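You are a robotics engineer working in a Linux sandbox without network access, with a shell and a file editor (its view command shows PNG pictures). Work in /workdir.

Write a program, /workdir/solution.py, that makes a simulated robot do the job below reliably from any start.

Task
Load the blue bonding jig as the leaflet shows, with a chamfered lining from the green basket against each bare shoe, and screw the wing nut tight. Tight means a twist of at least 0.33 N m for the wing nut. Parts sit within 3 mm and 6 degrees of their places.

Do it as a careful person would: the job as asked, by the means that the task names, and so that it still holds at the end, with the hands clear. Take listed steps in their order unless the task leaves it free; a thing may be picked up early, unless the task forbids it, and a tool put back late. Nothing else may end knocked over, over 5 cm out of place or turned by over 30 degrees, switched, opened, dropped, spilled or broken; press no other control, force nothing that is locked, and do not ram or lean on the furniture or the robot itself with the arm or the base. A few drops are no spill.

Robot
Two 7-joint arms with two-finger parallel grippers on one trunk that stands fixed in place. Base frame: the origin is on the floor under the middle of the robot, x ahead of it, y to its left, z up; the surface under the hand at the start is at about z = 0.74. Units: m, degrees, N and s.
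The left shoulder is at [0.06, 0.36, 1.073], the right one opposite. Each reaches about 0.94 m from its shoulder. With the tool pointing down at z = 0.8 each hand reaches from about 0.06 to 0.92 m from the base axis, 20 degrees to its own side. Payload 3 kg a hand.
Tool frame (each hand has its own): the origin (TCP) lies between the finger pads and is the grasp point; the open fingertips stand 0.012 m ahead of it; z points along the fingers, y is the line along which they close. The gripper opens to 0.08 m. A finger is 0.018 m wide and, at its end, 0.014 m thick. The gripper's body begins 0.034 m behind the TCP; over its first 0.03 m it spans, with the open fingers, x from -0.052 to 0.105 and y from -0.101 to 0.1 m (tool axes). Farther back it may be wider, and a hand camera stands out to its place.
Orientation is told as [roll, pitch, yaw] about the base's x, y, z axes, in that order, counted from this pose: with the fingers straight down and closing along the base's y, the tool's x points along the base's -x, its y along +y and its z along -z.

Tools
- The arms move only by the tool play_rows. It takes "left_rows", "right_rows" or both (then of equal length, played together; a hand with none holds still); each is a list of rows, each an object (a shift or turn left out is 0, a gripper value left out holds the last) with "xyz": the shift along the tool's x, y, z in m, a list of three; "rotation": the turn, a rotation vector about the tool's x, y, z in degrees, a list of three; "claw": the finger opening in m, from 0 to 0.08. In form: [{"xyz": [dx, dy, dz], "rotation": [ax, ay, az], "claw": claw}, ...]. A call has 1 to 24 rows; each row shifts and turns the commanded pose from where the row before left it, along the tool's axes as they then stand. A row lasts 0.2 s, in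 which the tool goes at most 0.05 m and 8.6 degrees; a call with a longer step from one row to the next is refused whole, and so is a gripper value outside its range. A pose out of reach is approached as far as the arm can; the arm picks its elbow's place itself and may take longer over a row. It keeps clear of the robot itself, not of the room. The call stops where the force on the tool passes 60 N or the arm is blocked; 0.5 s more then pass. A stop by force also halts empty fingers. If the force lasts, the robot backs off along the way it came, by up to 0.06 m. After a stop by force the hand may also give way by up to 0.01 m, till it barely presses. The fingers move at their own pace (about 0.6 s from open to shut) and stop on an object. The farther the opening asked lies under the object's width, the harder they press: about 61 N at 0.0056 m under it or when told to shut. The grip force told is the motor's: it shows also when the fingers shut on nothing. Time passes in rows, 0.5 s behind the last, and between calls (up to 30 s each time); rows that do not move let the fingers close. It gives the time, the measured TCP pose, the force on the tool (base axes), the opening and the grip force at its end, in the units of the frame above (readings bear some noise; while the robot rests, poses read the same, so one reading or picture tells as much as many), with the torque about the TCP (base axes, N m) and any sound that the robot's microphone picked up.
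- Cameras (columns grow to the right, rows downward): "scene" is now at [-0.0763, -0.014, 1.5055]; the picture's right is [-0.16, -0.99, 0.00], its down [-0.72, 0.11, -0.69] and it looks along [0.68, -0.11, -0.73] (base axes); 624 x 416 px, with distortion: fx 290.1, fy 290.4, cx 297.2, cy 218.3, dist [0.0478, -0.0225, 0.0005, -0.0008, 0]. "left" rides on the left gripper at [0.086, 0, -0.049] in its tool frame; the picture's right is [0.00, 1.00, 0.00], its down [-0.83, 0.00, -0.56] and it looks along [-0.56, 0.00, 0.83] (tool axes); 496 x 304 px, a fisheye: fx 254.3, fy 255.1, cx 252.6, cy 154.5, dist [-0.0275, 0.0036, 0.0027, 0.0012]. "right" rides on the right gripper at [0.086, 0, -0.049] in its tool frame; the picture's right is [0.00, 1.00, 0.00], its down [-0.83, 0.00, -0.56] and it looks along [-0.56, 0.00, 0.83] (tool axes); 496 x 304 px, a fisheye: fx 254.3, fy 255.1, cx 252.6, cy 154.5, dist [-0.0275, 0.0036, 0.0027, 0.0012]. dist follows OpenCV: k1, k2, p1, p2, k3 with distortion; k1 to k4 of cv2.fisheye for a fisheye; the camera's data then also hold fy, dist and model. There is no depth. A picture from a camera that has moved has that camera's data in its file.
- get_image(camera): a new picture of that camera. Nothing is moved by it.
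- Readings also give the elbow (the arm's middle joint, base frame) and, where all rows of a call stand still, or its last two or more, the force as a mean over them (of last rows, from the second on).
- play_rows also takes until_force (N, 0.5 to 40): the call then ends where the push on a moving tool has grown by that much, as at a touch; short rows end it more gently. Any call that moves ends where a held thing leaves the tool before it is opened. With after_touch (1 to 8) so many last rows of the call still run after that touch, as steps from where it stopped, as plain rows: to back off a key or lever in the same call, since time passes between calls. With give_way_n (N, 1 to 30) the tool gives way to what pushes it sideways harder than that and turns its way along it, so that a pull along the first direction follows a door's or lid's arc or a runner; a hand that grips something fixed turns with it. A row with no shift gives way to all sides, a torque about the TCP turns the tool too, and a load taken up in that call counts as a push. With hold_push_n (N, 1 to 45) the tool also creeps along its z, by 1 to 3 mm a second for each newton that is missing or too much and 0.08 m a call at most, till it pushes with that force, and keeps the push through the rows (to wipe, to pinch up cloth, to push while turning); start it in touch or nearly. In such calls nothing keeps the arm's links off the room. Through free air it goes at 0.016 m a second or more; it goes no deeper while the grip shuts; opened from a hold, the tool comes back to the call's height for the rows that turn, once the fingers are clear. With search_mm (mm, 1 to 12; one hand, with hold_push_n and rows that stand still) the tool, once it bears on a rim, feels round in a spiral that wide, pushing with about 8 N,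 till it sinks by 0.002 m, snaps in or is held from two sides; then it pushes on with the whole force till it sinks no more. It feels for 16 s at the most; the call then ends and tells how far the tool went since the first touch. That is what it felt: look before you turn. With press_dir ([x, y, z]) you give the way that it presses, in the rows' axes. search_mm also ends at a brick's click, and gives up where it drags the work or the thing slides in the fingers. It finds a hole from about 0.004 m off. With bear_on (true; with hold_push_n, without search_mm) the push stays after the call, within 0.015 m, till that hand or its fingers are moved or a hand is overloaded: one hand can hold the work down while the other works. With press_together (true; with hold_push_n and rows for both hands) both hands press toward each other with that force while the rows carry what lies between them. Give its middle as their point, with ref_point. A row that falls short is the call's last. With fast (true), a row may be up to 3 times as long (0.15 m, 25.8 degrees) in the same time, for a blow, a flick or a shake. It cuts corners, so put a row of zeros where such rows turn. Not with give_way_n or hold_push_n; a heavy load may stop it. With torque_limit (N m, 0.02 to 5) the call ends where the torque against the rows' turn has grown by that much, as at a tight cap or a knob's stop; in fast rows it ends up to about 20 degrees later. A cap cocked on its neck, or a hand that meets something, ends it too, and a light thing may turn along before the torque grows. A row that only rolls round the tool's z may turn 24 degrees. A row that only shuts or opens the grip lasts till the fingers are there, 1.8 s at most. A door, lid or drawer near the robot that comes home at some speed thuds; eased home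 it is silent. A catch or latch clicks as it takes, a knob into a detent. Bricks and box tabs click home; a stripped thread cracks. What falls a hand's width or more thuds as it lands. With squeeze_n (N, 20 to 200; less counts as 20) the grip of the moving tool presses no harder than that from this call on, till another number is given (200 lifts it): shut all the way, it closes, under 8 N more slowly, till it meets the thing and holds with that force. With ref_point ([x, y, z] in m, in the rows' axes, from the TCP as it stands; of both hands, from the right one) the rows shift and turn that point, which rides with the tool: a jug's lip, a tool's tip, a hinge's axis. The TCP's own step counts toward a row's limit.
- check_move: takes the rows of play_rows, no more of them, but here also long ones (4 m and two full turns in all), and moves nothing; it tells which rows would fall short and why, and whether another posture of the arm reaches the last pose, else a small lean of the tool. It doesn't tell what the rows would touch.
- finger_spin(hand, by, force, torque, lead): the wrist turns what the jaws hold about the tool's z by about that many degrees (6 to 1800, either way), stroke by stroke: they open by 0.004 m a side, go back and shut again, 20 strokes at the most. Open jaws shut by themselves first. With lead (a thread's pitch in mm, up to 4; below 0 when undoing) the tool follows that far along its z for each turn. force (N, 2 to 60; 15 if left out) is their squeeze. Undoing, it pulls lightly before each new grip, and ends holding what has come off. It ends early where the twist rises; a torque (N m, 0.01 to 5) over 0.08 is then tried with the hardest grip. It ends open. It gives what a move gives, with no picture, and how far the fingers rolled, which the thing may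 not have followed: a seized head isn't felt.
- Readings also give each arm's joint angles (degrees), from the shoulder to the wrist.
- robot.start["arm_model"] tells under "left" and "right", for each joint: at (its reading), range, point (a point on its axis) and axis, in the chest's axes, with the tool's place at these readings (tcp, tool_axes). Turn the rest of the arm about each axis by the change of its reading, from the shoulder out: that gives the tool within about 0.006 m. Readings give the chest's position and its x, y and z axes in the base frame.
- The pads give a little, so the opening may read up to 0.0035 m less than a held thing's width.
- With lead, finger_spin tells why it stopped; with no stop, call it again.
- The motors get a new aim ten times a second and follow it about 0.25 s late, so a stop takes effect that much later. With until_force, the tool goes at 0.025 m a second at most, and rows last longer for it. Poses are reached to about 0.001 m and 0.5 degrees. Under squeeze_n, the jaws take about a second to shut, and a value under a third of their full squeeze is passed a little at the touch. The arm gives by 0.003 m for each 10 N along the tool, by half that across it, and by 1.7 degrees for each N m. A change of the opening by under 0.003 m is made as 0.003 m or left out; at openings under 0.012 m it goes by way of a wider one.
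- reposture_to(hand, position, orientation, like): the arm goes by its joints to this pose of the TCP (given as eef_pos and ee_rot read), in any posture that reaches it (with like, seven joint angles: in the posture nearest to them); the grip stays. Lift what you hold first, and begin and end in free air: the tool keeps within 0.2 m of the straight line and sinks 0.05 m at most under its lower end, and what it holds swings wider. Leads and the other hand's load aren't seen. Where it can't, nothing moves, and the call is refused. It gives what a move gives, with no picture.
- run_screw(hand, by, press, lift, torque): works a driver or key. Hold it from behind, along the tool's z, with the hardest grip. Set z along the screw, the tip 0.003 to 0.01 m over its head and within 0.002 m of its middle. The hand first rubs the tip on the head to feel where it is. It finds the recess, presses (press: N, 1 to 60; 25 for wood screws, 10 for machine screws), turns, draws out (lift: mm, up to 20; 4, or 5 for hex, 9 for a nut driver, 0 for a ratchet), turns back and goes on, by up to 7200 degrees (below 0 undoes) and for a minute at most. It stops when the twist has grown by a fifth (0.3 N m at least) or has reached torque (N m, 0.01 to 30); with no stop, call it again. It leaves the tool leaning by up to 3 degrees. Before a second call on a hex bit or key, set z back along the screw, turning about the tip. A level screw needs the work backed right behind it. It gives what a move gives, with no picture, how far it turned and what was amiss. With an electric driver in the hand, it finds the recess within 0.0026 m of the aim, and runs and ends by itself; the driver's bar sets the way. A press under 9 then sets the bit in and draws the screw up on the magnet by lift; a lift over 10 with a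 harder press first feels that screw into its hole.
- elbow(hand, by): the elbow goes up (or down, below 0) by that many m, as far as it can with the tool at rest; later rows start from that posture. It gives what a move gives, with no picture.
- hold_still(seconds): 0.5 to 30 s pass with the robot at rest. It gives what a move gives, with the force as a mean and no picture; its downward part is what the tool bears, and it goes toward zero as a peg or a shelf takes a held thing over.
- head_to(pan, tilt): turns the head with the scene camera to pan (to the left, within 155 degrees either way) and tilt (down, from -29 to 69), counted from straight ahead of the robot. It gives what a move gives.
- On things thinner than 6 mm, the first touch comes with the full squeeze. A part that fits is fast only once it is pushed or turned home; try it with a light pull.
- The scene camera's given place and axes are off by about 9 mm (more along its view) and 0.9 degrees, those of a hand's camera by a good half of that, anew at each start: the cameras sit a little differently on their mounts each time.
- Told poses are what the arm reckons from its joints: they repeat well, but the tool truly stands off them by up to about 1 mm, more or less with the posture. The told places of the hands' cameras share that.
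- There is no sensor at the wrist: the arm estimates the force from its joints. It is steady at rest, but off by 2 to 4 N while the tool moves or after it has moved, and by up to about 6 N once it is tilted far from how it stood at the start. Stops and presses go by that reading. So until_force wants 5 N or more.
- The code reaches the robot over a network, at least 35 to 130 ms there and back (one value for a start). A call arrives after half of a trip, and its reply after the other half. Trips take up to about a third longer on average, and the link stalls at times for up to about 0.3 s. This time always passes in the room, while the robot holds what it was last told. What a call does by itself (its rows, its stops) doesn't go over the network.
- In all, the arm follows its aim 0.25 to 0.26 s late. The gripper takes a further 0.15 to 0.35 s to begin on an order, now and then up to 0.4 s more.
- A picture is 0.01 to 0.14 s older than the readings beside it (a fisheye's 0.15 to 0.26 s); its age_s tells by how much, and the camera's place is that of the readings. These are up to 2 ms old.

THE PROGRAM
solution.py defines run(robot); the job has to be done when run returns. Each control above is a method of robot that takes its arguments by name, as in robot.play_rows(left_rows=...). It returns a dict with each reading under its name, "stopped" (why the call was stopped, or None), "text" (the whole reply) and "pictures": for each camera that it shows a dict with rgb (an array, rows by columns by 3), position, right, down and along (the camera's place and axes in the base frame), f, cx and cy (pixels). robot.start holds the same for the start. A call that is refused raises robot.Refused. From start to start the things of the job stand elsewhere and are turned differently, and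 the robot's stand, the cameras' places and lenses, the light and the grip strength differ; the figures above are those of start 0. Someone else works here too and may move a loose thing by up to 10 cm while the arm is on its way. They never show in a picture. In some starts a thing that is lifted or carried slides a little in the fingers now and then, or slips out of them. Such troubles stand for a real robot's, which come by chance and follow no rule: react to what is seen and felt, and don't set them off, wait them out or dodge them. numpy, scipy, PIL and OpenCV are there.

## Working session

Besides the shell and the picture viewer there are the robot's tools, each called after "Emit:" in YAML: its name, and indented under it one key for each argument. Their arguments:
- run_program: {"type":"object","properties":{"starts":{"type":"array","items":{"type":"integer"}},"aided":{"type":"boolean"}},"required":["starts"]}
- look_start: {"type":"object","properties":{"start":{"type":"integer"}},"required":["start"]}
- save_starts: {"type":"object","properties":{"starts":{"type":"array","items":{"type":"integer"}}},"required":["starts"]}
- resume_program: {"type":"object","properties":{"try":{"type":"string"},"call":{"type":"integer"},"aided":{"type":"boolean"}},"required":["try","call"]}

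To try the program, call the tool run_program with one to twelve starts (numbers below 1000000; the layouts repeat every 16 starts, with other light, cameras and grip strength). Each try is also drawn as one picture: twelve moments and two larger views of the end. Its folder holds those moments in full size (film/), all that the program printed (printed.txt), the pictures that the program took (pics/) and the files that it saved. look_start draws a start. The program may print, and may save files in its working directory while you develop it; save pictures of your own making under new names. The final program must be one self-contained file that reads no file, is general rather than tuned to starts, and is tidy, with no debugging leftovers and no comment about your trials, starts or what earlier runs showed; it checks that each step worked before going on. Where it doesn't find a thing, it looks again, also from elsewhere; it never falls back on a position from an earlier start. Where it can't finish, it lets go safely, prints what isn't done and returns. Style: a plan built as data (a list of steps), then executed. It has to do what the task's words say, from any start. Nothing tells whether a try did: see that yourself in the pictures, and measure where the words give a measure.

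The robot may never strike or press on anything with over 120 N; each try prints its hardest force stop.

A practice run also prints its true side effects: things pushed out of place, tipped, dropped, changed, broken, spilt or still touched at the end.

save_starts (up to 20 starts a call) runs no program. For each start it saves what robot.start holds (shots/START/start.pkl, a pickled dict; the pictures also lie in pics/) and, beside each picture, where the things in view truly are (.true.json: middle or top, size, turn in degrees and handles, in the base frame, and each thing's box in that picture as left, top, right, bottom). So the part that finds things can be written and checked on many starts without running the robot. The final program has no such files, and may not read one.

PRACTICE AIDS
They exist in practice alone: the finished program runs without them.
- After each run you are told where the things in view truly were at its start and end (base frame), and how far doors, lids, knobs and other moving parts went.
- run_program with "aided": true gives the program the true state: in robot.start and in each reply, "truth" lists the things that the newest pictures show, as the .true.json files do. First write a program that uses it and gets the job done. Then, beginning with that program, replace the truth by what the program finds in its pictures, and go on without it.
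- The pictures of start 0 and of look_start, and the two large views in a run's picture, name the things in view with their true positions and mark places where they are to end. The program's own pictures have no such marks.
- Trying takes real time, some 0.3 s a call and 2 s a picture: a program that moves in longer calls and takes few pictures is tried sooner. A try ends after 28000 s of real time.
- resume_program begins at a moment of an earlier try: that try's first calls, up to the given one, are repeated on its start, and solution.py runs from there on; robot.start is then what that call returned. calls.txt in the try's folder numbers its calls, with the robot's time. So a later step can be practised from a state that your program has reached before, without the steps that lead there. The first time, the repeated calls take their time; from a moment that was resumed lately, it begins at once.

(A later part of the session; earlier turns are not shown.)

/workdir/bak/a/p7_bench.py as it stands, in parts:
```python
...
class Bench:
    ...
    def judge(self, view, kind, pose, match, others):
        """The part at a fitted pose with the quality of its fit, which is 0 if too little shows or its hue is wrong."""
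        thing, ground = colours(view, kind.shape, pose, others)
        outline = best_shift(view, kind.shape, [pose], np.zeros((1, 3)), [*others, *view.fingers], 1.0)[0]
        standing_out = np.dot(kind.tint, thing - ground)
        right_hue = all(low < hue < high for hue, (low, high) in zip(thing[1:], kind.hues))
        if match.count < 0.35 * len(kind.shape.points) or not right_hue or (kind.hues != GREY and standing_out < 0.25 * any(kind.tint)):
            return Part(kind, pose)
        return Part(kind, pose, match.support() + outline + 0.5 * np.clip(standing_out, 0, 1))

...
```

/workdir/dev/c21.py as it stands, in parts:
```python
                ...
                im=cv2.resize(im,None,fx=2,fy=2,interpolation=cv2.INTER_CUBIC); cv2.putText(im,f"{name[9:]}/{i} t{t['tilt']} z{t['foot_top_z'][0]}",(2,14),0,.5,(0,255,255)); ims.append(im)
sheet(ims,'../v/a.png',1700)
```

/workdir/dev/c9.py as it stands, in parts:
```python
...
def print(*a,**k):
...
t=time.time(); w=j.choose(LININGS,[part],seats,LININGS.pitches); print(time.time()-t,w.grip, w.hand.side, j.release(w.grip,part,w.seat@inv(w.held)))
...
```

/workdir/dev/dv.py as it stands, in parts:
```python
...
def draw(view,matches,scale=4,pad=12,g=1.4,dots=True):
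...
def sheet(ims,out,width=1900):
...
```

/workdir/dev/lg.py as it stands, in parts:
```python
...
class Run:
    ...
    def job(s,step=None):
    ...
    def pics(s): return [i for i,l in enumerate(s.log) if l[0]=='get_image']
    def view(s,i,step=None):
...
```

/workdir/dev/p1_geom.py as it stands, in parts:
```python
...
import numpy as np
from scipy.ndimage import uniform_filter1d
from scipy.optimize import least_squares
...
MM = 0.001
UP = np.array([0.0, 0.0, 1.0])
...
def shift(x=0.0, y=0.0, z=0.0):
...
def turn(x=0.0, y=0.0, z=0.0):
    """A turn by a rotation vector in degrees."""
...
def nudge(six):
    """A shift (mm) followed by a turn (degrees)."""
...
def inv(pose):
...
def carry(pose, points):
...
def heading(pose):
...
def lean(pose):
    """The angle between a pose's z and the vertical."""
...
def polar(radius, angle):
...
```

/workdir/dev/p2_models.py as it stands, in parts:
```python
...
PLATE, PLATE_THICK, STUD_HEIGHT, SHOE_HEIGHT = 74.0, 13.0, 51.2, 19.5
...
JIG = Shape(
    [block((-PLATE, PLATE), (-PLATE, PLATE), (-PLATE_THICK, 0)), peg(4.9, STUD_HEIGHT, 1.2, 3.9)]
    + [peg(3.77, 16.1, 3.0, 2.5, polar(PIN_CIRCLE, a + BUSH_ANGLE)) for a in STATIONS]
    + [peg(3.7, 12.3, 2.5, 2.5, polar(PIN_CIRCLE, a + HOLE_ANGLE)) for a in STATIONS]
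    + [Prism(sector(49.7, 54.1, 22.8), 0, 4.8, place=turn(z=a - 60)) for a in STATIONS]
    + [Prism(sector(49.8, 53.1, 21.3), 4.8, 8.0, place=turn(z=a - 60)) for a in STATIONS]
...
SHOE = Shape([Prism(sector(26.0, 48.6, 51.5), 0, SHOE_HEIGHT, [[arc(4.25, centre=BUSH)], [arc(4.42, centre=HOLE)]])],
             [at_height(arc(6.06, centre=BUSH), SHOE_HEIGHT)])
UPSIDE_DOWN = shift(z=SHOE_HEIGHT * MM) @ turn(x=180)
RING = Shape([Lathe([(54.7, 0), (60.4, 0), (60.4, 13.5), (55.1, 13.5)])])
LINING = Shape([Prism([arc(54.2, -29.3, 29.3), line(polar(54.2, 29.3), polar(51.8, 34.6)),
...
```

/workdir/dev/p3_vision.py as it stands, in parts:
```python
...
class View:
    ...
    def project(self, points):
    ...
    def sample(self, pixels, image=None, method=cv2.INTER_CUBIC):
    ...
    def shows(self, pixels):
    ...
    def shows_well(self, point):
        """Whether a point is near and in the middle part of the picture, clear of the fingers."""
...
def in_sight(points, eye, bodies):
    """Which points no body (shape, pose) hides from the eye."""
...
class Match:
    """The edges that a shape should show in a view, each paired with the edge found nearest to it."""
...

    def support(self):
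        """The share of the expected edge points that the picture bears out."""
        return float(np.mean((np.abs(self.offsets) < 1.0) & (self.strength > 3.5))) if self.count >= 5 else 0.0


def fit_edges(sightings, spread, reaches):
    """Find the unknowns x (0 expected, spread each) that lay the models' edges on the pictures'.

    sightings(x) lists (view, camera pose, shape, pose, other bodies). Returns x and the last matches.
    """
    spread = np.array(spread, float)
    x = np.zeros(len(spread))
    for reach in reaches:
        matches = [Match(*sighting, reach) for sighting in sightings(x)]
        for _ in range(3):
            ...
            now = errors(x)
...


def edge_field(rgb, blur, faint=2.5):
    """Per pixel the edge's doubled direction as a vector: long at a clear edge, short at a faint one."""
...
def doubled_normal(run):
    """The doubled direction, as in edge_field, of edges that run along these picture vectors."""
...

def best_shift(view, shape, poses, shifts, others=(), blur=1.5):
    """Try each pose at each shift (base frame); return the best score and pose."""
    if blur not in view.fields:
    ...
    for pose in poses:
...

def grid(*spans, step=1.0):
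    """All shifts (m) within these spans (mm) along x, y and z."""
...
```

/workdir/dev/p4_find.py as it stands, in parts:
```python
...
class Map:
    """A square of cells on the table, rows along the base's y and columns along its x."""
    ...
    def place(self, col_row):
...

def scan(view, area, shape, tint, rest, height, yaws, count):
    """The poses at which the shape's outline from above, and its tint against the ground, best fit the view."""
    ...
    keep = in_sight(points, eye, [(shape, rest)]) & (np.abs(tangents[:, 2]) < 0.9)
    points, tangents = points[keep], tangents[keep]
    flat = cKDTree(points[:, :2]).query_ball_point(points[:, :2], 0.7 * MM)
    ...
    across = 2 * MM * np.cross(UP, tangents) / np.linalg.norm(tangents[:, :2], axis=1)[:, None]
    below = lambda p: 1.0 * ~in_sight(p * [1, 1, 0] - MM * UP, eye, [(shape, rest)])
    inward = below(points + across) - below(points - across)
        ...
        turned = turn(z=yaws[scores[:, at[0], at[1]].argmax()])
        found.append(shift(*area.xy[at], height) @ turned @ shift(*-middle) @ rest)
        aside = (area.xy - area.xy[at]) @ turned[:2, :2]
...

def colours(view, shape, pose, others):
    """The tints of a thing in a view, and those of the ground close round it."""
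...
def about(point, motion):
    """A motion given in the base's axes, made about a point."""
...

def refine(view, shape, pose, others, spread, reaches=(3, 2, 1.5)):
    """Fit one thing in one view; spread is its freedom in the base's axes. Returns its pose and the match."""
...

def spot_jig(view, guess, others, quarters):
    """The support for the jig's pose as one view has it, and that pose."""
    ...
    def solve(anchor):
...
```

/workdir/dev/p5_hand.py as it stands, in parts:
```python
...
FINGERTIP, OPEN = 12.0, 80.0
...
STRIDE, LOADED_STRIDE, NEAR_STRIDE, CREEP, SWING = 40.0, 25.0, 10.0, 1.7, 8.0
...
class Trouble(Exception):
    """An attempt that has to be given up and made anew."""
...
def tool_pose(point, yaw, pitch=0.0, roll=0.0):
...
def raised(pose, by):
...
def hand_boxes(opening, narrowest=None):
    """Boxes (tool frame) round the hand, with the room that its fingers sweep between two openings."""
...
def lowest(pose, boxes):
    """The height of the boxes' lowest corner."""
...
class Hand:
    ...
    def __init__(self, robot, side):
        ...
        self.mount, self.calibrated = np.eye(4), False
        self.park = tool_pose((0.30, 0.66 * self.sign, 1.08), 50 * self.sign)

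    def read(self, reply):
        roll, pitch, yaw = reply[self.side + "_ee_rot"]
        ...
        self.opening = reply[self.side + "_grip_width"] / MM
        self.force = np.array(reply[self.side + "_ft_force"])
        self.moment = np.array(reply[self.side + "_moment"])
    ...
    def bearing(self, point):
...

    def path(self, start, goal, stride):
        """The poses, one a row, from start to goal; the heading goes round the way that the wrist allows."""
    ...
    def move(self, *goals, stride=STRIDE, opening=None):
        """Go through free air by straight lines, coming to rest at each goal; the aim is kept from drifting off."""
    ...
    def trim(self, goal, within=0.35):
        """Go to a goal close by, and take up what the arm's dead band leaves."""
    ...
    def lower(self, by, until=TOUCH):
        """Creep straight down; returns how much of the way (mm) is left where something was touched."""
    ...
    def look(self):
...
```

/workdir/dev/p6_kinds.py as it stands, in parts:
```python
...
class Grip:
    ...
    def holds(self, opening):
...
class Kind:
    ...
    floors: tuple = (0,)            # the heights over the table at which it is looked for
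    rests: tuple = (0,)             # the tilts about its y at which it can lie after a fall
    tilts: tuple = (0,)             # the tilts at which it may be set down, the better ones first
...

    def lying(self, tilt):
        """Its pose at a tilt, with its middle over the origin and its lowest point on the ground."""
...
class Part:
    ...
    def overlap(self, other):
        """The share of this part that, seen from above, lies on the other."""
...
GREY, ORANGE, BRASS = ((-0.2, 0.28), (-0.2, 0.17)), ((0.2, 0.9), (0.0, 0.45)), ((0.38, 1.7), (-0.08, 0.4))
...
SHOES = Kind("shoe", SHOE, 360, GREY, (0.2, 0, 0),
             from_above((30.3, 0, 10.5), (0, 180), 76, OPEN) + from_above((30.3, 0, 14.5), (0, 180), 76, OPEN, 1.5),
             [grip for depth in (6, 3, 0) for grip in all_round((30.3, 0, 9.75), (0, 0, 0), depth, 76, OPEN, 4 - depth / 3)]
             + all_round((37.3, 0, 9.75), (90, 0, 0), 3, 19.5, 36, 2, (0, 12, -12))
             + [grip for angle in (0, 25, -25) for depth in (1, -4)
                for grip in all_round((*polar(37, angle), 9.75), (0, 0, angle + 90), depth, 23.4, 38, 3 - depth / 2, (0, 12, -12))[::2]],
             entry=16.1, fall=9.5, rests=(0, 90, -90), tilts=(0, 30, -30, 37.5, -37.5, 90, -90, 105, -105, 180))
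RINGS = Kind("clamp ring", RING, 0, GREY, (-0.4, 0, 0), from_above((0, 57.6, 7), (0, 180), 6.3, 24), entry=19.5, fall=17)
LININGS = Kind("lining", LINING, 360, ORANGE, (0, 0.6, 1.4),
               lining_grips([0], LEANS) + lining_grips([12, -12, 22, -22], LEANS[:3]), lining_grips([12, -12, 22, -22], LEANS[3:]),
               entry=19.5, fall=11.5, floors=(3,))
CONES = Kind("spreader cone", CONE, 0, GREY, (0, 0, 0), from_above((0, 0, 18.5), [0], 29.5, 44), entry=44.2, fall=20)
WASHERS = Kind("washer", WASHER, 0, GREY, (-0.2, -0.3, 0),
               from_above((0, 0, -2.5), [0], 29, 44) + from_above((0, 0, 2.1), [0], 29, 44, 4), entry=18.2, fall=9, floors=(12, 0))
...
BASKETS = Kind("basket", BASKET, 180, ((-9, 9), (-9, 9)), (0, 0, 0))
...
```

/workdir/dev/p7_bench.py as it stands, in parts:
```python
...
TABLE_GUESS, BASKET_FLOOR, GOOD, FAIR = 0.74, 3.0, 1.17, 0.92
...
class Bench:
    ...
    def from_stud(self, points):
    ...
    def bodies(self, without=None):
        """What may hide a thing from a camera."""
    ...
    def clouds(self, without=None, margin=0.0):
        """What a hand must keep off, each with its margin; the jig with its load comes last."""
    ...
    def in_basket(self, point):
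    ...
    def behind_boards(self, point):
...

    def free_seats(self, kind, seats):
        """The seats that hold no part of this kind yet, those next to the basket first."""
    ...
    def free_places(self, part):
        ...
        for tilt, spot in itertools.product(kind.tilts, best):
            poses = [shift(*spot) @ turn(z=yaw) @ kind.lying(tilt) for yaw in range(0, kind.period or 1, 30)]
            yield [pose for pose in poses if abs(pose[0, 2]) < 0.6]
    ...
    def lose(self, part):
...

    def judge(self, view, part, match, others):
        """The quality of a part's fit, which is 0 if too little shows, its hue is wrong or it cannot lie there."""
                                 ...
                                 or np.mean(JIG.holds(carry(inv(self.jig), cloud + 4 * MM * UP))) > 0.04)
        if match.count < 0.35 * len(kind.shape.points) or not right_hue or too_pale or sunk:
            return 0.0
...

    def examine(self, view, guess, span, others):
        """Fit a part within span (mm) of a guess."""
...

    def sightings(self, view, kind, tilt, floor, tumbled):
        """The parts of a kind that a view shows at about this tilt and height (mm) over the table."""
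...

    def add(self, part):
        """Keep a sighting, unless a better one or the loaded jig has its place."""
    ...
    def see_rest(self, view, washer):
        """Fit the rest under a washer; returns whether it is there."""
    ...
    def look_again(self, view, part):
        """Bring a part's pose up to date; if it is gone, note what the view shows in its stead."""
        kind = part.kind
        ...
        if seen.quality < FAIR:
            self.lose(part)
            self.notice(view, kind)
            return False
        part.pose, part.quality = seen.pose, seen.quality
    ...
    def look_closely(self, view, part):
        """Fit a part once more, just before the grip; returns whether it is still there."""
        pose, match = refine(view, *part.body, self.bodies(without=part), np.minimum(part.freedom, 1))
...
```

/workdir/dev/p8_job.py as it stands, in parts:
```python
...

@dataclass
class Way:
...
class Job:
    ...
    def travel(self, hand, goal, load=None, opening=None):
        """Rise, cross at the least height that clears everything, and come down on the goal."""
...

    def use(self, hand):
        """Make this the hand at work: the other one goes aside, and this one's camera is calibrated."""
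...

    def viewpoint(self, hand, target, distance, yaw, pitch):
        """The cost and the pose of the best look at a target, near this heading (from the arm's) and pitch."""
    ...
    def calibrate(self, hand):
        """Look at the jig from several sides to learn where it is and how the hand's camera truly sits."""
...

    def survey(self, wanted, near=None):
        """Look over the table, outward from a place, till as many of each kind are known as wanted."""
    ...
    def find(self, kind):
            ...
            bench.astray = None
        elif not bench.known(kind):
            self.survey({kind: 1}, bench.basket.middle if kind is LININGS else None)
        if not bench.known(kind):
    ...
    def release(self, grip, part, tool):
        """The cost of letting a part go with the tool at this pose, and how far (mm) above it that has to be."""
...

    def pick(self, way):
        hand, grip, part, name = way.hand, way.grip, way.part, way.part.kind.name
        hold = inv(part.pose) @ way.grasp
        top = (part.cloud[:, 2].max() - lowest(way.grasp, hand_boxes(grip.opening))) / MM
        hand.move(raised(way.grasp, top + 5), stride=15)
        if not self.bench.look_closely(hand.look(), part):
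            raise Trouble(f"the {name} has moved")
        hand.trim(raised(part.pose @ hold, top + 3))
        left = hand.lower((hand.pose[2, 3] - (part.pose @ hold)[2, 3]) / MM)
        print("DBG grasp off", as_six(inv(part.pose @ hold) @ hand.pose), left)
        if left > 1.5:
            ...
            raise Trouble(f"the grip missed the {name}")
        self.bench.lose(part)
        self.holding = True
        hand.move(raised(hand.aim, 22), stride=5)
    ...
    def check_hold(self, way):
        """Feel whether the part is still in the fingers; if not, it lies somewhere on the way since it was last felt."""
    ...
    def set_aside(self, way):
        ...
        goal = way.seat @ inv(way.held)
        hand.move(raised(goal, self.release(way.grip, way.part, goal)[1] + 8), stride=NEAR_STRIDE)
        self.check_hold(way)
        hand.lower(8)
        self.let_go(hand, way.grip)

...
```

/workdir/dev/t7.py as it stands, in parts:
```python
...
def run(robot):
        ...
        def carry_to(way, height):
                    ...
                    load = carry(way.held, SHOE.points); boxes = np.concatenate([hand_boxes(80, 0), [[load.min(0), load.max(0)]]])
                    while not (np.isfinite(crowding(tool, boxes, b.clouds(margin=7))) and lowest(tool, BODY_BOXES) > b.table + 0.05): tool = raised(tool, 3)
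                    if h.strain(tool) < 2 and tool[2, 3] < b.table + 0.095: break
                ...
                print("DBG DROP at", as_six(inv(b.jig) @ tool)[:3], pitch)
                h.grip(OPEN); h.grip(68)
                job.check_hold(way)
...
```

View /workdir/v/a.png

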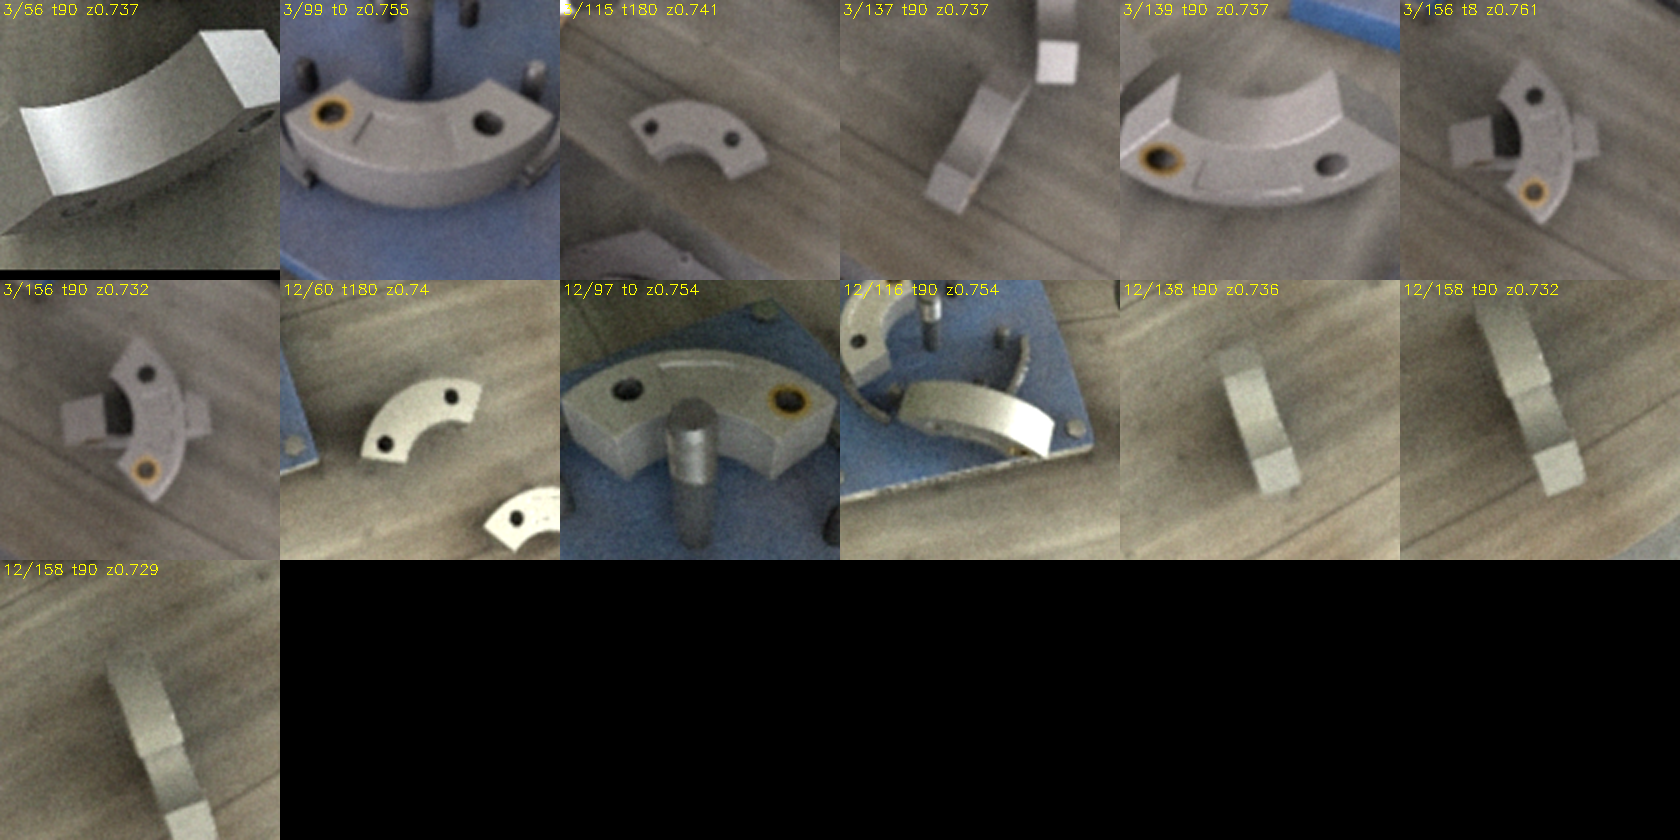

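```bash
cd /workdir/dev; python - <<'E'
def between(s,a,b,new):
    i=s.index(a); k=s.index(b,i); return s[:i]+new+s[k:]
s=open('p3_vision.py').read()
s=between(s,"    def support(self):","def fit_edges",'''    def borne_out(self):
        return (np.abs(self.offsets) < 1.0) & (self.strength > 3.5)

    def support(self):
        """The share of the expected edge points that the picture bears out."""
        return float(np.mean(self.borne_out())) if self.count >= 5 else 0.0

    def weakest_support(self):
        """The same for the direction of edges that fares worst, which tells a thing from lines on the ground."""
        good = self.normals[self.borne_out()]
        return np.linalg.eigvals(np.linalg.solve(self.normals.T @ self.normals + np.eye(2), good.T @ good)).real.min()


''')
open('p3_vision.py','w').write(s)

s=open('p7_bench.py').read()
s=between(s,"    def judge(","    def examine(",'''    def can_lie(self, part):
        """Whether a part touches the table, the jig or another part, without being sunk into the first two."""
        cloud = part.cloud
        over_table = cloud[:, 2].min() - self.table
        if over_table < -5 * MM or np.mean(JIG.holds(carry(inv(self.jig), cloud + 4 * MM * UP))) > 0.04:
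            return False
        return over_table < 6 * MM or cKDTree(np.vstack([points for points, _ in self.clouds()])).query(cloud)[0].min() < 6 * MM

    def judge(self, view, part, match, others):
        """The quality of a part's fit, which is 0 if too little shows, its hue is wrong or it cannot lie there."""
        kind = part.kind
        thing, ground = colours(view, *part.body, others)
        standing_out = np.dot(kind.tint, thing - ground)
        right_hue = all(low < hue < high for hue, (low, high) in zip(thing[1:], kind.hues))
        too_pale = kind.hues != GREY and standing_out < 0.25 * any(kind.tint)
        if match.count < 0.3 * len(kind.shape.points) or not right_hue or too_pale or (part.tumbled and not self.can_lie(part)):
            return 0.0
        if part.tumbled:
            return match.support() + match.weakest_support()
        outline = best_shift(view, kind.shape, [part.pose], np.zeros((1, 3)), [*others, *view.fingers], 1.0)[0]
        return match.support() + outline + 0.5 * np.clip(standing_out, 0, 1)

''')
s=between(s,"    def sightings(","    def add(",'''    def guesses(self, view, area, kind, tilt, floor):
        """The likeliest poses of a part at about this tilt and height (mm) over the table."""
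        yaws = np.arange(0, kind.period, {LININGS: 7.5, SHOES: 7.5, BASKETS: 3}.get(kind, 15)) if kind.period else [0]
        return scan(view, area, kind.shape, kind.tint, kind.lying(tilt), self.table + floor * MM, yaws,
                    {LININGS: 7, SHOES: 5, BASKETS: 1}.get(kind, 3))

    def notice(self, view, kind):
        """Add the parts of this kind that a view shows standing on the table or in the basket."""
        centre = view.pose[:3, 3] + view.pose[:3, 2] * (self.table - view.pose[2, 3]) / view.pose[2, 2]
        for floor in kind.floors:
            for pose in self.guesses(view, Map(centre, 0.27, 0.004 if kind is BASKETS else 0.0015), kind, 0, floor):
                guess = Part(kind, pose)
                if kind is LININGS and not self.in_basket(guess.middle):
                    if not self.astray or self.from_stud(guess.middle) > 0.27:
                        continue
                    guess.pose = raised(pose, -floor)
                part = self.examine(view, guess, 12, [])
                if part.quality > GOOD and np.linalg.norm(part.middle - view.pose[:3, 3]) < 0.42:
                    self.add(part)
                    if kind is WASHERS and floor and part in self.loose and self.see_rest(view, part):
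                        return

    def suspects(self, view, kind, near, within):
        """What a view shows near a place that may be a fallen part, lying any way up and on anything; the best first."""
        found = []
        for tilt, floor in itertools.product(kind.rests, (1, 15, 29)):
            for pose in self.guesses(view, Map(near, within + 0.04, 0.0015), kind, tilt, floor):
                guess = Part(kind, pose, tumbled=True)
                if np.linalg.norm((guess.middle - near)[:2]) < 1.3 * within:
                    found.append(self.examine(view, guess, 8, self.bodies()))
        suspects = []
        for part in sorted(found, key=lambda part: -part.quality):
            if (part.quality > 0.7 and all(np.linalg.norm(part.middle - other.middle) > 0.03 for other in suspects)
                    and all(part.overlap(other) < 0.6 for other in self.placed + self.loose)):
                suspects.append(part)
        print("DBG suspects", *(f"{p.quality:.2f} {(p.middle / MM).round()} {lean(p.pose):.0f};" for p in suspects[:5]))
        return suspects

''')
open('p7_bench.py','w').write(s)
E
cat > c22.py <<'E'
exec(open('c9.py').read().split("r=Run(")[0])
name=sys.argv[1]
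r=Run(name)
for i in r.pics()[1:]:
    if i<r.states[2][0]: continue
    T=[t for t in r.log[i][2].get('truth',[]) if 'shoe' in t['name']]
    v=r.view(i); odd=[t for t in T if 20<t['tilt']<160 and v.shows_well(np.array(t['centre']))]
    if not odd or 70<np.linalg.norm(v.fingers[0][1][:3,3]-v.fingers[1][1][:3,3])/MM<78: continue
    step=max(k for k in r.states if r.states[k][0]<=i); b=r.job(step).bench
    b.loose=[p for p in b.loose if p.kind is not SHOES or any(np.linalg.norm(p.middle-t['centre'])<0.006 for t in T)]
    c=np.array(odd[0]['centre']); d=np.linalg.norm(c-v.pose[:3,3]); t=time.time()
    S=b.suspects(v,SHOES,c+[.03,-.03,0] if d>.2 else c+[.005,.005,0],0.15 if d>.2 else 0.03)
    print(i,'d%.2f %ds'%(d,time.time()-t),*['%.2f(%d,%d)'%(p.quality,min(np.linalg.norm(p.middle-o['centre']) for o in T)/MM,lean(p.pose)) for p in S[:6]])
E
(python c22.py 024_start3 > /tmp/a.txt &  python c22.py 024_start12 > /tmp/b.txt; wait); cat /tmp/a.txt /tmp/b.txt
python - <<'E'
exec(open('c9.py').read().split("r=Run(")[0])
for f in sorted(glob.glob('../runs/02[01]*/log.pkl')):
    r=Run(f.split('/')[2]); A=[]
    for l in r.log:
        for s,g in (('left',1),('right',-1)):
            if s+'_rows' in l[1]:
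                q=l[2][s+'_joint angles']; p=l[2][s+'_eef_pos']; A.append([abs(q[0]-np.degrees(np.arctan2(p[1]-.36*g,p[0]-.06))),abs(q[2]),abs(q[4]),-q[5]])
    print(f[8:19],np.max(A,0).round(),end='; ')
E
```

```text
85 d0.08 5s 0.95(2,89)
137 d0.25 16s 1.50(2,90) 1.39(2,90) 1.27(133,72) 1.06(118,162) 0.87(226,74) 0.74(118,90)
139 d0.14 4s 0.76(39,3)
141 d0.12 4s
156 d0.26 15s 1.45(199,72) 1.10(10,168) 0.87(123,17) 0.77(221,105) 0.76(116,103)
116 d0.25 16s 1.40(4,92) 1.20(136,92) 1.16(22,176) 1.09(46,17) 1.00(41,18)
120 d0.19 9s 1.76(40,92) 1.47(44,89) 1.20(15,71) 1.05(33,0) 0.93(20,20)
138 d0.26 13s 1.82(1,90) 1.52(122,73) 1.45(28,89) 1.09(108,2)
140 d0.12 6s 1.02(22,103) 0.99(34,71) 0.92(23,18) 0.82(44,91) 0.72(39,0)
142 d0.15 8s 1.21(2,88) 0.94(36,3)
150 d0.13 6s 1.20(24,87) 0.85(8,91) 0.75(35,2)
158 d0.25 16s 1.59(205,76) 1.40(86,72) 1.25(1,89) 1.11(123,107) 1.07(100,164) 0.84(16,0)
177 d0.14 5s 1.01(24,88) 0.72(6,16)
179 d0.24 15s 1.50(2,93) 1.13(112,162) 1.09(119,106) 1.08(92,74) 0.87(105,16)
020_start17 [ 81.  49.  40. -22.]; 020_start18 [86. 52. 58. -3.]; 020_start20 [92. 51. 60. -1.]; 020_start21 [ 79.  37.  37. -12.]; 020_start22 [ 97.  43.  37. -16.]; 020_start25 [65. 59. 74.  1.]; 020_start28 [ 80.  26.  38. -18.]; 020_start30 [79. 53. 46. -6.]; 021_start19 [78. 46. 41. -5.]; 021_start24 [ 80.  33.  58. -17.]; 021_start26 [ 80.  39.  38. -14.]; 021_start27 [ 79.  42.  43. -15.]; 021_start28 [ 80.  41.  50. -18.]; 021_start29 [ 80.  48.  65. -16.]; 021_start31 [ 88.  57.  53. -21.]; 
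```

```bash
cd /workdir/dev; cat > c23.py <<'E'
exec(open('c9.py').read().split("r=Run(")[0])
ims=[]
for name,i in (('024_start12',138),('024_start12',158),('024_start12',120),('024_start12',140),('024_start3',156),('024_start3',139)):
    r=Run(name)
    T=[t for t in r.log[i][2].get('truth',[]) if 'shoe' in t['name']]
    v=r.view(i); odd=[t for t in T if 20<t['tilt']<160 and v.shows_well(np.array(t['centre']))]
    step=max(k for k in r.states if r.states[k][0]<=i); b=r.job(step).bench
    b.loose=[p for p in b.loose if p.kind is not SHOES]
    c=np.array(odd[0]['centre']); d=np.linalg.norm(c-v.pose[:3,3]); t=time.time()
    S=b.suspects(v,SHOES,c+[.03,-.03,0] if d>.2 else c+[.005,.005,0],0.15 if d>.2 else 0.03)
    print(i,[(t['centre'],t['tilt']) for t in T])
    for p in S[:3]:
        m=Match(v,v.pose,SHOE,p.pose,b.bodies()+v.fingers,2.0); im=draw(v,[m],3 if d>.2 else 2); cv2.putText(im,'%d %.2f n%d'%(i,p.quality,m.count),(2,14),0,.5,(0,255,255)); ims.append(im)
sheet(ims,'../v/a.png',1700)
E
python c23.py
```

```text
138 [([0.702, -0.239, 0.756], 90), ([0.621, -0.085, 0.77], 90), ([0.65, -0.009, 0.764], 0)]
158 [([0.671, -0.257, 0.757], 90), ([0.706, -0.234, 0.766], 90), ([0.65, -0.009, 0.764], 0)]
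120 [([0.684, -0.189, 0.75], 180), ([0.621, -0.085, 0.77], 90), ([0.65, -0.009, 0.764], 0)]
140 [([0.702, -0.239, 0.756], 90), ([0.621, -0.085, 0.77], 90), ([0.65, -0.009, 0.764], 0)]
156 [([0.387, -0.179, 0.776], 8), ([0.519, -0.035, 0.765], 0), ([0.387, -0.172, 0.758], 90)]
139 [([0.461, -0.176, 0.757], 90), ([0.519, -0.035, 0.765], 0), ([0.382, -0.174, 0.757], 90)]
```

View /workdir/v/a.png

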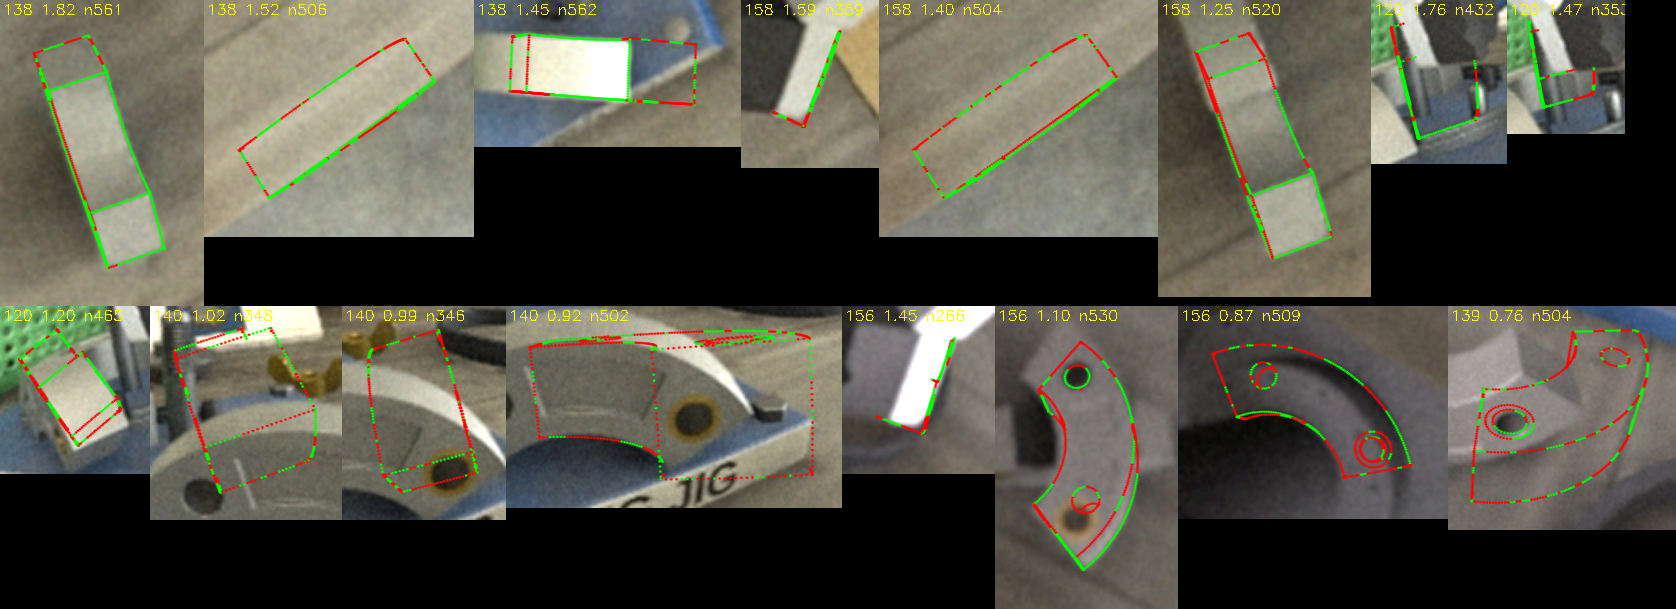

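```bash
cd /workdir/dev; cat > ed.py <<'E'
class F:
    def __init__(s,n): s.n='/workdir/dev/'+n; s.s=open(s.n).read()
    def __enter__(s): return s
    def __exit__(s,t,*a):
        if t is None: open(s.n,'w').write(s.s)
    def rep(s,a,b):
        assert s.s.count(a)==1,(s.s.count(a),a); s.s=s.s.replace(a,b)
    def between(s,a,b,new):
        i=s.s.index(a); k=s.s.index(b,i) if b else len(s.s); s.s=s.s[:i]+new+s.s[k:]
E
python - <<'E'
from ed import F
import shutil; shutil.copy('../bak/a/p3_vision.py','p3_vision.py')
with F('p3_vision.py') as f:
    f.between("def best_shift(","def grid(",'''def expected_edges(view, shape, pose, others, most=200):
    """Some points on the edges that a view should show of a shape, and their doubled directions there."""
    eye = view.pose[:3, 3]
    points, tangents, _ = shape.edges(carry(inv(pose), eye))
    points, tangents = carry(pose, points[::2]), tangents[::2] @ pose[:3, :3].T
    keep = in_sight(points, eye, [(shape, pose), *others]) & view.shows(view.project(points))
    keep = np.flatnonzero(keep)[::1 + keep.sum() // most]
    return points[keep], doubled_normal(view.project(points[keep] + tangents[keep] * MM) - view.project(points[keep]))


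def best_shift(view, shape, poses, shifts, others=(), blur=1.5):
    """Try each pose at each shift (base frame); return the best score and pose."""
    if blur not in view.fields:
        view.fields[blur] = edge_field(view.rgb, blur) * view.usable[..., None]
    best = -1.0, poses[0]
    for pose in poses:
        points, wanted = expected_edges(view, shape, pose, others)
        if len(points) < 8:
            continue
        found = view.sample(view.project(points + shifts[:, None]), view.fields[blur], cv2.INTER_LINEAR)
        scores = np.einsum("spk,pk->s", found, wanted) / len(points)
        if scores.max() > best[0]:
            best = float(scores.max()), shift(*shifts[scores.argmax()]) @ pose
    return best


''')
with F('p1_geom.py') as f: f.rep("import uniform_filter1d","import maximum_filter, uniform_filter1d")
with F('p4_find.py') as f:
    f.rep("def colours(",'''class Space:
    """The room over a piece of the table, with the edges that some views show there and no known body explains."""
    CELL, HALF, RISE, BORDER, WAYS = 0.002, 60, 17, 24, polar(1, np.arange(0, 360, 45))

    def __init__(self, views, centre, bodies):
        self.views, self.centre, self.edges = views, centre, []
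        side = np.arange(-self.HALF - self.BORDER, self.HALF + self.BORDER + 1)
        z, y, x = np.meshgrid(np.arange(self.RISE + 2 * self.BORDER), side, side, indexing="ij")
        self.cells = centre + self.CELL * np.stack([x, y, z], -1)
        known = np.zeros(z.shape, bool)
        at = self.index(np.vstack([carry(pose, shape.points) for shape, pose in bodies]))
        known[tuple(at[np.all((at >= 0) & (at < z.shape), 1)].T)] = True
        unknown = ~maximum_filter(known, 3)
        for view in views:
            free = view.usable.copy()
            for shape, pose in view.fingers:
                cv2.fillConvexPoly(free, cv2.convexHull(view.project(carry(pose, shape.points)).astype(np.int32)), 0)
            field = edge_field(view.rgb, 2.0) * cv2.erode(free, np.ones((9, 9)))[..., None]
            found = np.stack([view.sample(view.project(layer), field, cv2.INTER_LINEAR) for layer in self.cells])
            self.edges.append([(100 * found @ way * unknown).astype(np.int16) for way in self.WAYS])

    def index(self, points):
        return np.round((points - self.cells[0, 0, 0]) / self.CELL).astype(int)[:, ::-1]

    def best_place(self, shape, pose):
        """Where a shape, turned as at a pose that stands on the origin, fits all the views best: its score and pose."""
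        pose, wide = shift(*self.centre) @ pose, 2 * self.HALF + 1
        scores, count = np.zeros((self.RISE // 2 + 1, wide, wide), np.int16), 1
        for view, edges in zip(self.views, self.edges):
            points, wanted = expected_edges(view, shape, pose, [], 100)
            count += len(points)
            for (z, y, x), way in zip(self.index(points) - [0, self.HALF, self.HALF], np.argmax(wanted @ self.WAYS.T, 1)):
                scores += edges[way][z:z + self.RISE:2, y:y + wide, x:x + wide]
        z, y, x = np.unravel_index(scores.argmax(), scores.shape)
        return scores.max() / count, shift(*self.CELL * np.array([x - self.HALF, y - self.HALF, 2 * z])) @ pose


def colours(''')
    f.between("def refine(","def spot_jig",'''def refine_in_all(views, shape, pose, others, spread, reaches):
    """Fit one thing in several views; spread is its freedom in the base's axes. Returns its pose and the matches."""
    middle = carry(pose, shape.middle)
    moved = lambda x: about(middle, nudge(x)) @ pose
    x, matches = fit_edges(lambda x: [(view, view.pose, shape, moved(x), [*others, *view.fingers]) for view in views],
                           spread, reaches)
    return moved(x), matches


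def refine(view, shape, pose, others, spread, reaches=(3, 2, 1.5)):
    pose, (match,) = refine_in_all([view], shape, pose, others, spread, reaches)
    return pose, match


''')
with F('p6_kinds.py') as f:
    f.between("    def lying(","@dataclass",'''    def lying(self, turned):
        """Its pose after a turn, with its middle over the origin and its lowest point on the ground."""
        return shift(*-carry(turned, self.shape.middle)[:2], -carry(turned, self.shape.points)[:, 2].min()) @ turned


''')
with F('p7_bench.py') as f:
    f.rep("kind.lying(tilt) for yaw","kind.lying(turn(y=tilt)) for yaw")
    f.rep(''' or too_pale or (part.tumbled and not self.can_lie(part)):
            return 0.0
        if part.tumbled:
            return match.support() + match.weakest_support()
''',''' or too_pale:
            return 0.0
''')
    f.rep("0.3 * len(kind","0.35 * len(kind")
    f.rep("too little shows, its hue is wrong or it cannot lie there","too little shows or its hue is wrong")
    f.between("    def examine(","    def add(",'''    def fit(self, views, guess, others, reaches):
        """Fit a part in some views, also trying the poses that it is easily mistaken for."""
        kind, shape = guess.kind, guess.kind.shape
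        support = lambda pose: np.mean([Match(v, v.pose, shape, pose, [*others, *v.fingers], 2.0).support() for v in views])
        pose, matches = refine_in_all(views, *guess.body, others, guess.freedom, reaches)
        if kind.lookalikes and (first := support(pose)) > 0.4:
            other = max((pose @ change for change in kind.lookalikes), key=support)
            if support(other) > first + 0.02 * (kind is SHOES):
                pose, matches = refine_in_all(views, shape, other, others, guess.freedom, (2, 1.5))
        part = replace(guess, pose=pose)
        part.quality = np.mean(sorted(self.judge(view, part, match, others) for view, match in zip(views, matches))[-2:])
        return part

    def examine(self, view, guess, span, others):
        """Fit a part within span (mm) of a guess."""
        turns = (0, -6, 6, -12, 12) if guess.kind.period and guess.kind is not BASKETS else (0,)
        pose = best_shift(view, guess.kind.shape, [about(guess.middle, turn(z=a)) @ guess.pose for a in turns],
                          grid(span, span, 0, step=span / 8), [*others, *view.fingers], 1.0)[1]
        return self.fit([view], replace(guess, pose=pose), others, (3, 2, 1.5))

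    def notice(self, view, kind):
        """Add the parts of this kind that a view shows standing on the table or in the basket."""
        centre = view.pose[:3, 3] + view.pose[:3, 2] * (self.table - view.pose[2, 3]) / view.pose[2, 2]
        area = Map(centre, 0.27, 0.004 if kind is BASKETS else 0.0015)
        yaws = np.arange(0, kind.period, {LININGS: 7.5, SHOES: 7.5, BASKETS: 3}.get(kind, 15)) if kind.period else [0]
        for floor in kind.floors:
            for pose in scan(view, area, kind.shape, kind.tint, self.table + floor * MM, yaws,
                             {LININGS: 7, SHOES: 5, BASKETS: 1}.get(kind, 3)):
                guess = Part(kind, pose)
                if kind is LININGS and not self.in_basket(guess.middle):
                    continue
                part = self.examine(view, guess, 12, [])
                if part.quality > GOOD and np.linalg.norm(part.middle - view.pose[:3, 3]) < 0.42:
                    self.add(part)
                    if kind is WASHERS and floor and part in self.loose and self.see_rest(view, part):
                        return

    def notice_fallen(self, views, spot, leanings):
        """Add the part that has gone astray if the views show it near a spot, whichever way up and whatever on."""
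        kind, others, found = self.astray.kind, self.bodies(), []
        space = Space(views, spot, others)
        for tilt in kind.rests:
            places = [space.best_place(kind.shape, kind.lying(turn(z=yaw) @ leaning @ turn(y=tilt)))
                      for leaning in leanings for yaw in range(0, kind.period // (2 if tilt else 1) or 1, 10)]
            found += [self.fit(views, Part(kind, pose, tumbled=True), others, (4, 3, 2, 1.5))
                      for _, pose in sorted(places, key=lambda place: -place[0])[:4]]
        found = [part for part in found if self.can_lie(part)
                 and all(np.linalg.norm(part.middle - p.middle) > 0.012 for p in self.placed + self.loose if p.kind is kind)]
        print("DBG fallen", *(f"{p.quality:.2f} {(p.middle / MM).round()} {lean(p.pose):.0f};" for p in sorted(found, key=lambda p: -p.quality)[:3]))
        part = max(found, key=lambda part: part.quality, default=None)
        if part and part.quality > GOOD:
            if lean(part.pose) < 4 and abs(part.cloud[:, 2].min() - self.table) < 2 * MM:
                part = Part(kind, shift(*part.pose[:2, 3], self.table) @ turn(z=heading(part.pose)), part.quality)
            self.add(part)

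''')
    f.rep('''            self.lose(part)
            self.notice(view, kind)
''','''            self.lose(part)
''')
    f.rep("if it is gone, note what the view shows in its stead","returns whether it is still there")
with F('p4_find.py') as f:
    f.between("def scan(","    points, tangents = points[keep]",'''def scan(view, area, shape, tint, height, yaws, count):
    """The upright poses at which the shape's outline from above, and its tint against the ground, best fit the view."""
    eye, body = shape.middle + 10 * UP, [(shape, np.eye(4))]
    points, tangents, _ = shape.edges(eye)
    keep = in_sight(points, eye, body) & (np.abs(tangents[:, 2]) < 0.9)
''')
    f.rep("MM * UP, eye, [(shape, rest)])","MM * UP, eye, body)"); f.rep("shift(*-middle) @ rest)","shift(*-middle))")
with F('p2_models.py') as f: f.rep("UPSIDE_DOWN = shift(z=SHOE_HEIGHT * MM) @ turn(x=180)\n","")
with F('p6_kinds.py') as f:
    f.rep("    rests: tuple","    lookalikes: tuple = ()          # changes of its pose after which it looks nearly the same\n    rests: tuple")
    f.rep("entry=16.1, fall=9.5, rests","entry=16.1, fall=9.5, lookalikes=[shift(z=SHOE_HEIGHT * MM) @ turn(x=180)],\n             rests")
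    f.rep("floors=(3,))","floors=(3,), lookalikes=[turn(z=along_arc) for along_arc in np.arange(-18, 19, 1.5)])")
with F('p8_job.py') as f:
    f.between("    def survey(","        if not bench.known(kind):\n            raise Hop",'''    def look_at(self, spot, distance, yaw, pitch):
        """A view of a spot by the hand that has it easier, or None if neither gets there."""
        looks = [(cost + 4 * (hand is not self.active), hand, pose) for hand in self.hands
                 for cost, pose in [self.viewpoint(hand, spot, distance, yaw, pitch)] if pose is not None]
        if looks:
            _, hand, pose = min(looks, key=lambda look: look[0])
            self.use(hand)
            with suppress(Trouble):
                self.travel(hand, pose, opening=OPEN)
                return hand.look()
        return None

    def survey(self, wanted, near=None):
        """Look over the table, outward from a place, till as many of each kind are known as wanted."""
        bench = self.bench
        missing = lambda: [kind for kind, count in wanted.items() if len(bench.known(kind)) < count]
        away = bench.jig[:3, 3] - bench.basket.middle
        spots = bench.spots_round(bench.jig[:3, 3] + 0.13 * away / np.linalg.norm(away) if near is None else near)
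        for yaw, distance in ((0, 0.27), (60, 0.22), (-60, 0.22)):
            views = []
            for spot in spots[:40 if yaw == 0 else 9]:
                if not missing():
                    return
                if not any(view.shows_well(spot) for view in views) and (view := self.look_at(spot, distance, yaw, 22)):
                    views.append(view)
                    for kind in missing():
                        bench.notice(view, kind)
                    print("DBG survey", spot, [(p.kind.name, round(p.quality, 2)) for p in bench.loose])

    def search(self):
        """Look for the part that has gone astray: round its last place from three sides, then all over the table."""
        bench, lost = self.bench, self.bench.astray
        for spot in bench.spots_round(lost.middle)[:9]:
            views = [view for yaw in (-50, 0, 50) if (view := self.look_at(spot, 0.22, yaw, 22 - abs(yaw) / 3))]
            for leanings in ([np.eye(4)], [turn(*polar(20, way)) for way in range(0, 360, 60)]):
                if bench.astray and len(views) > 1:
                    bench.notice_fallen(views, spot, leanings)
            for view in views:
                if bench.astray:
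                    bench.notice(view, lost.kind)
            if not bench.astray:
                return
        self.survey({lost.kind: len(bench.known(lost.kind)) + 1}, lost.middle)
        bench.astray = None

    def find(self, kind):
        """The parts of a kind to choose from; one that lies on the jig goes first."""
        bench = self.bench
        if bench.astray:
            self.search()
        elif not bench.known(kind):
            self.survey({kind: 1}, bench.basket.middle if kind is LININGS else None)
''')
    f.between("    def use(","    def viewpoint",'''    def unwind(self, hand):
        """Bring an arm that has wound itself up back to its first posture, high over the table."""
        if hand.wound_up():
            with suppress(Trouble):
                self.travel(hand, hand.home)
            hand.move(raised(hand.aim, max(hand.home[2, 3] - 0.05 - hand.aim[2, 3], 0) / MM))
            hand.reposture()
            print("DBG unwound", hand.joints)

    def use(self, hand):
        """Make this the hand at work: the other one goes aside, and this one's camera is calibrated."""
        if self.active:
            self.unwind(self.active)
        if self.active not in (None, hand):
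            self.travel(self.active, self.active.park)
        self.active = hand
        if not hand.calibrated:
            self.calibrate(hand)

''')
    f.between("    def pick(","        hand.trim(",'''    def pick(self, way):
        """Take a part; from here on its place counts as unknown, till it is seen again."""
        hand, grip, part, name = way.hand, way.grip, way.part, way.part.kind.name
        hold = inv(part.pose) @ way.grasp
        top = (part.cloud[:, 2].max() - lowest(way.grasp, hand_boxes(grip.opening))) / MM
        hand.move(raised(way.grasp, top + 5), stride=15)
        self.bench.lose(part)
        if not self.bench.look_closely(hand.look(), part):
            raise Trouble(f"the {name} has moved")
''')
    f.rep('''        self.bench.lose(part)
        self.holding = True''','''        self.holding = True''')
    f.rep('''        hand.move(raised(goal, self.release(way.grip, way.part, goal)[1] + 8), stride=NEAR_STRIDE)
        self.check_hold(way)
        hand.lower(8)
''','''        hand.move(raised(goal, 28), stride=NEAR_STRIDE)
        hand.lower(28 - self.release(way.grip, way.part, goal)[1])
''')
with F('p7_bench.py') as f:
    f.rep("    def free_seats(",'''    def spots_round(self, place):
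        """Spots on the table to look at, those nearest to a place first."""
        spots = np.r_[place[:2], self.table] + grid(450, 450, 0, step=150)
        return [spot for spot in sorted(spots, key=lambda spot: np.linalg.norm(spot - place) + 0.1 * self.from_stud(spot))
                if self.from_stud(spot) < 0.55 and not self.behind_boards(spot)]

    def free_seats(''')
with F('p5_hand.py') as f:
    f.rep('''50 * self.sign)
''','''50 * self.sign)
        self.home, self.home_joints = tool_pose((0.5, 0.33 * self.sign, 1.1), 0), self.joints
''')
    f.rep('''        self.force = np''','''        self.joints = list(reply[self.side + "_joint angles"])
        self.force = np''')
    f.rep("    def path(",'''    def wound_up(self):
        return max(abs(self.joints[0] - self.bearing(self.pose[:3, 3])) - 20, abs(self.joints[2]), abs(self.joints[4]) - 30) > 80

    def reposture(self):
        self.read(self.robot.reposture_to(hand=self.side, position=self.home[:3, 3].tolist(), orientation=[0, 0, 0],
                                          like=self.home_joints))
        self.aim = self.pose

    def path(''')
E
sed -i 's/while not (np.isfinite(crowding(tool, boxes, b.clouds(margin=7)))/while not (np.isfinite(crowding(tool, boxes, b.clouds(margin=7.1)))/; s/h.grip(OPEN); h.grip(68)/h.grip(OPEN); h.move(raised(h.aim, 40)); h.grip(68)/' t7.py
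cd ..; ./build.sh t7
```

```text
(no output)
```

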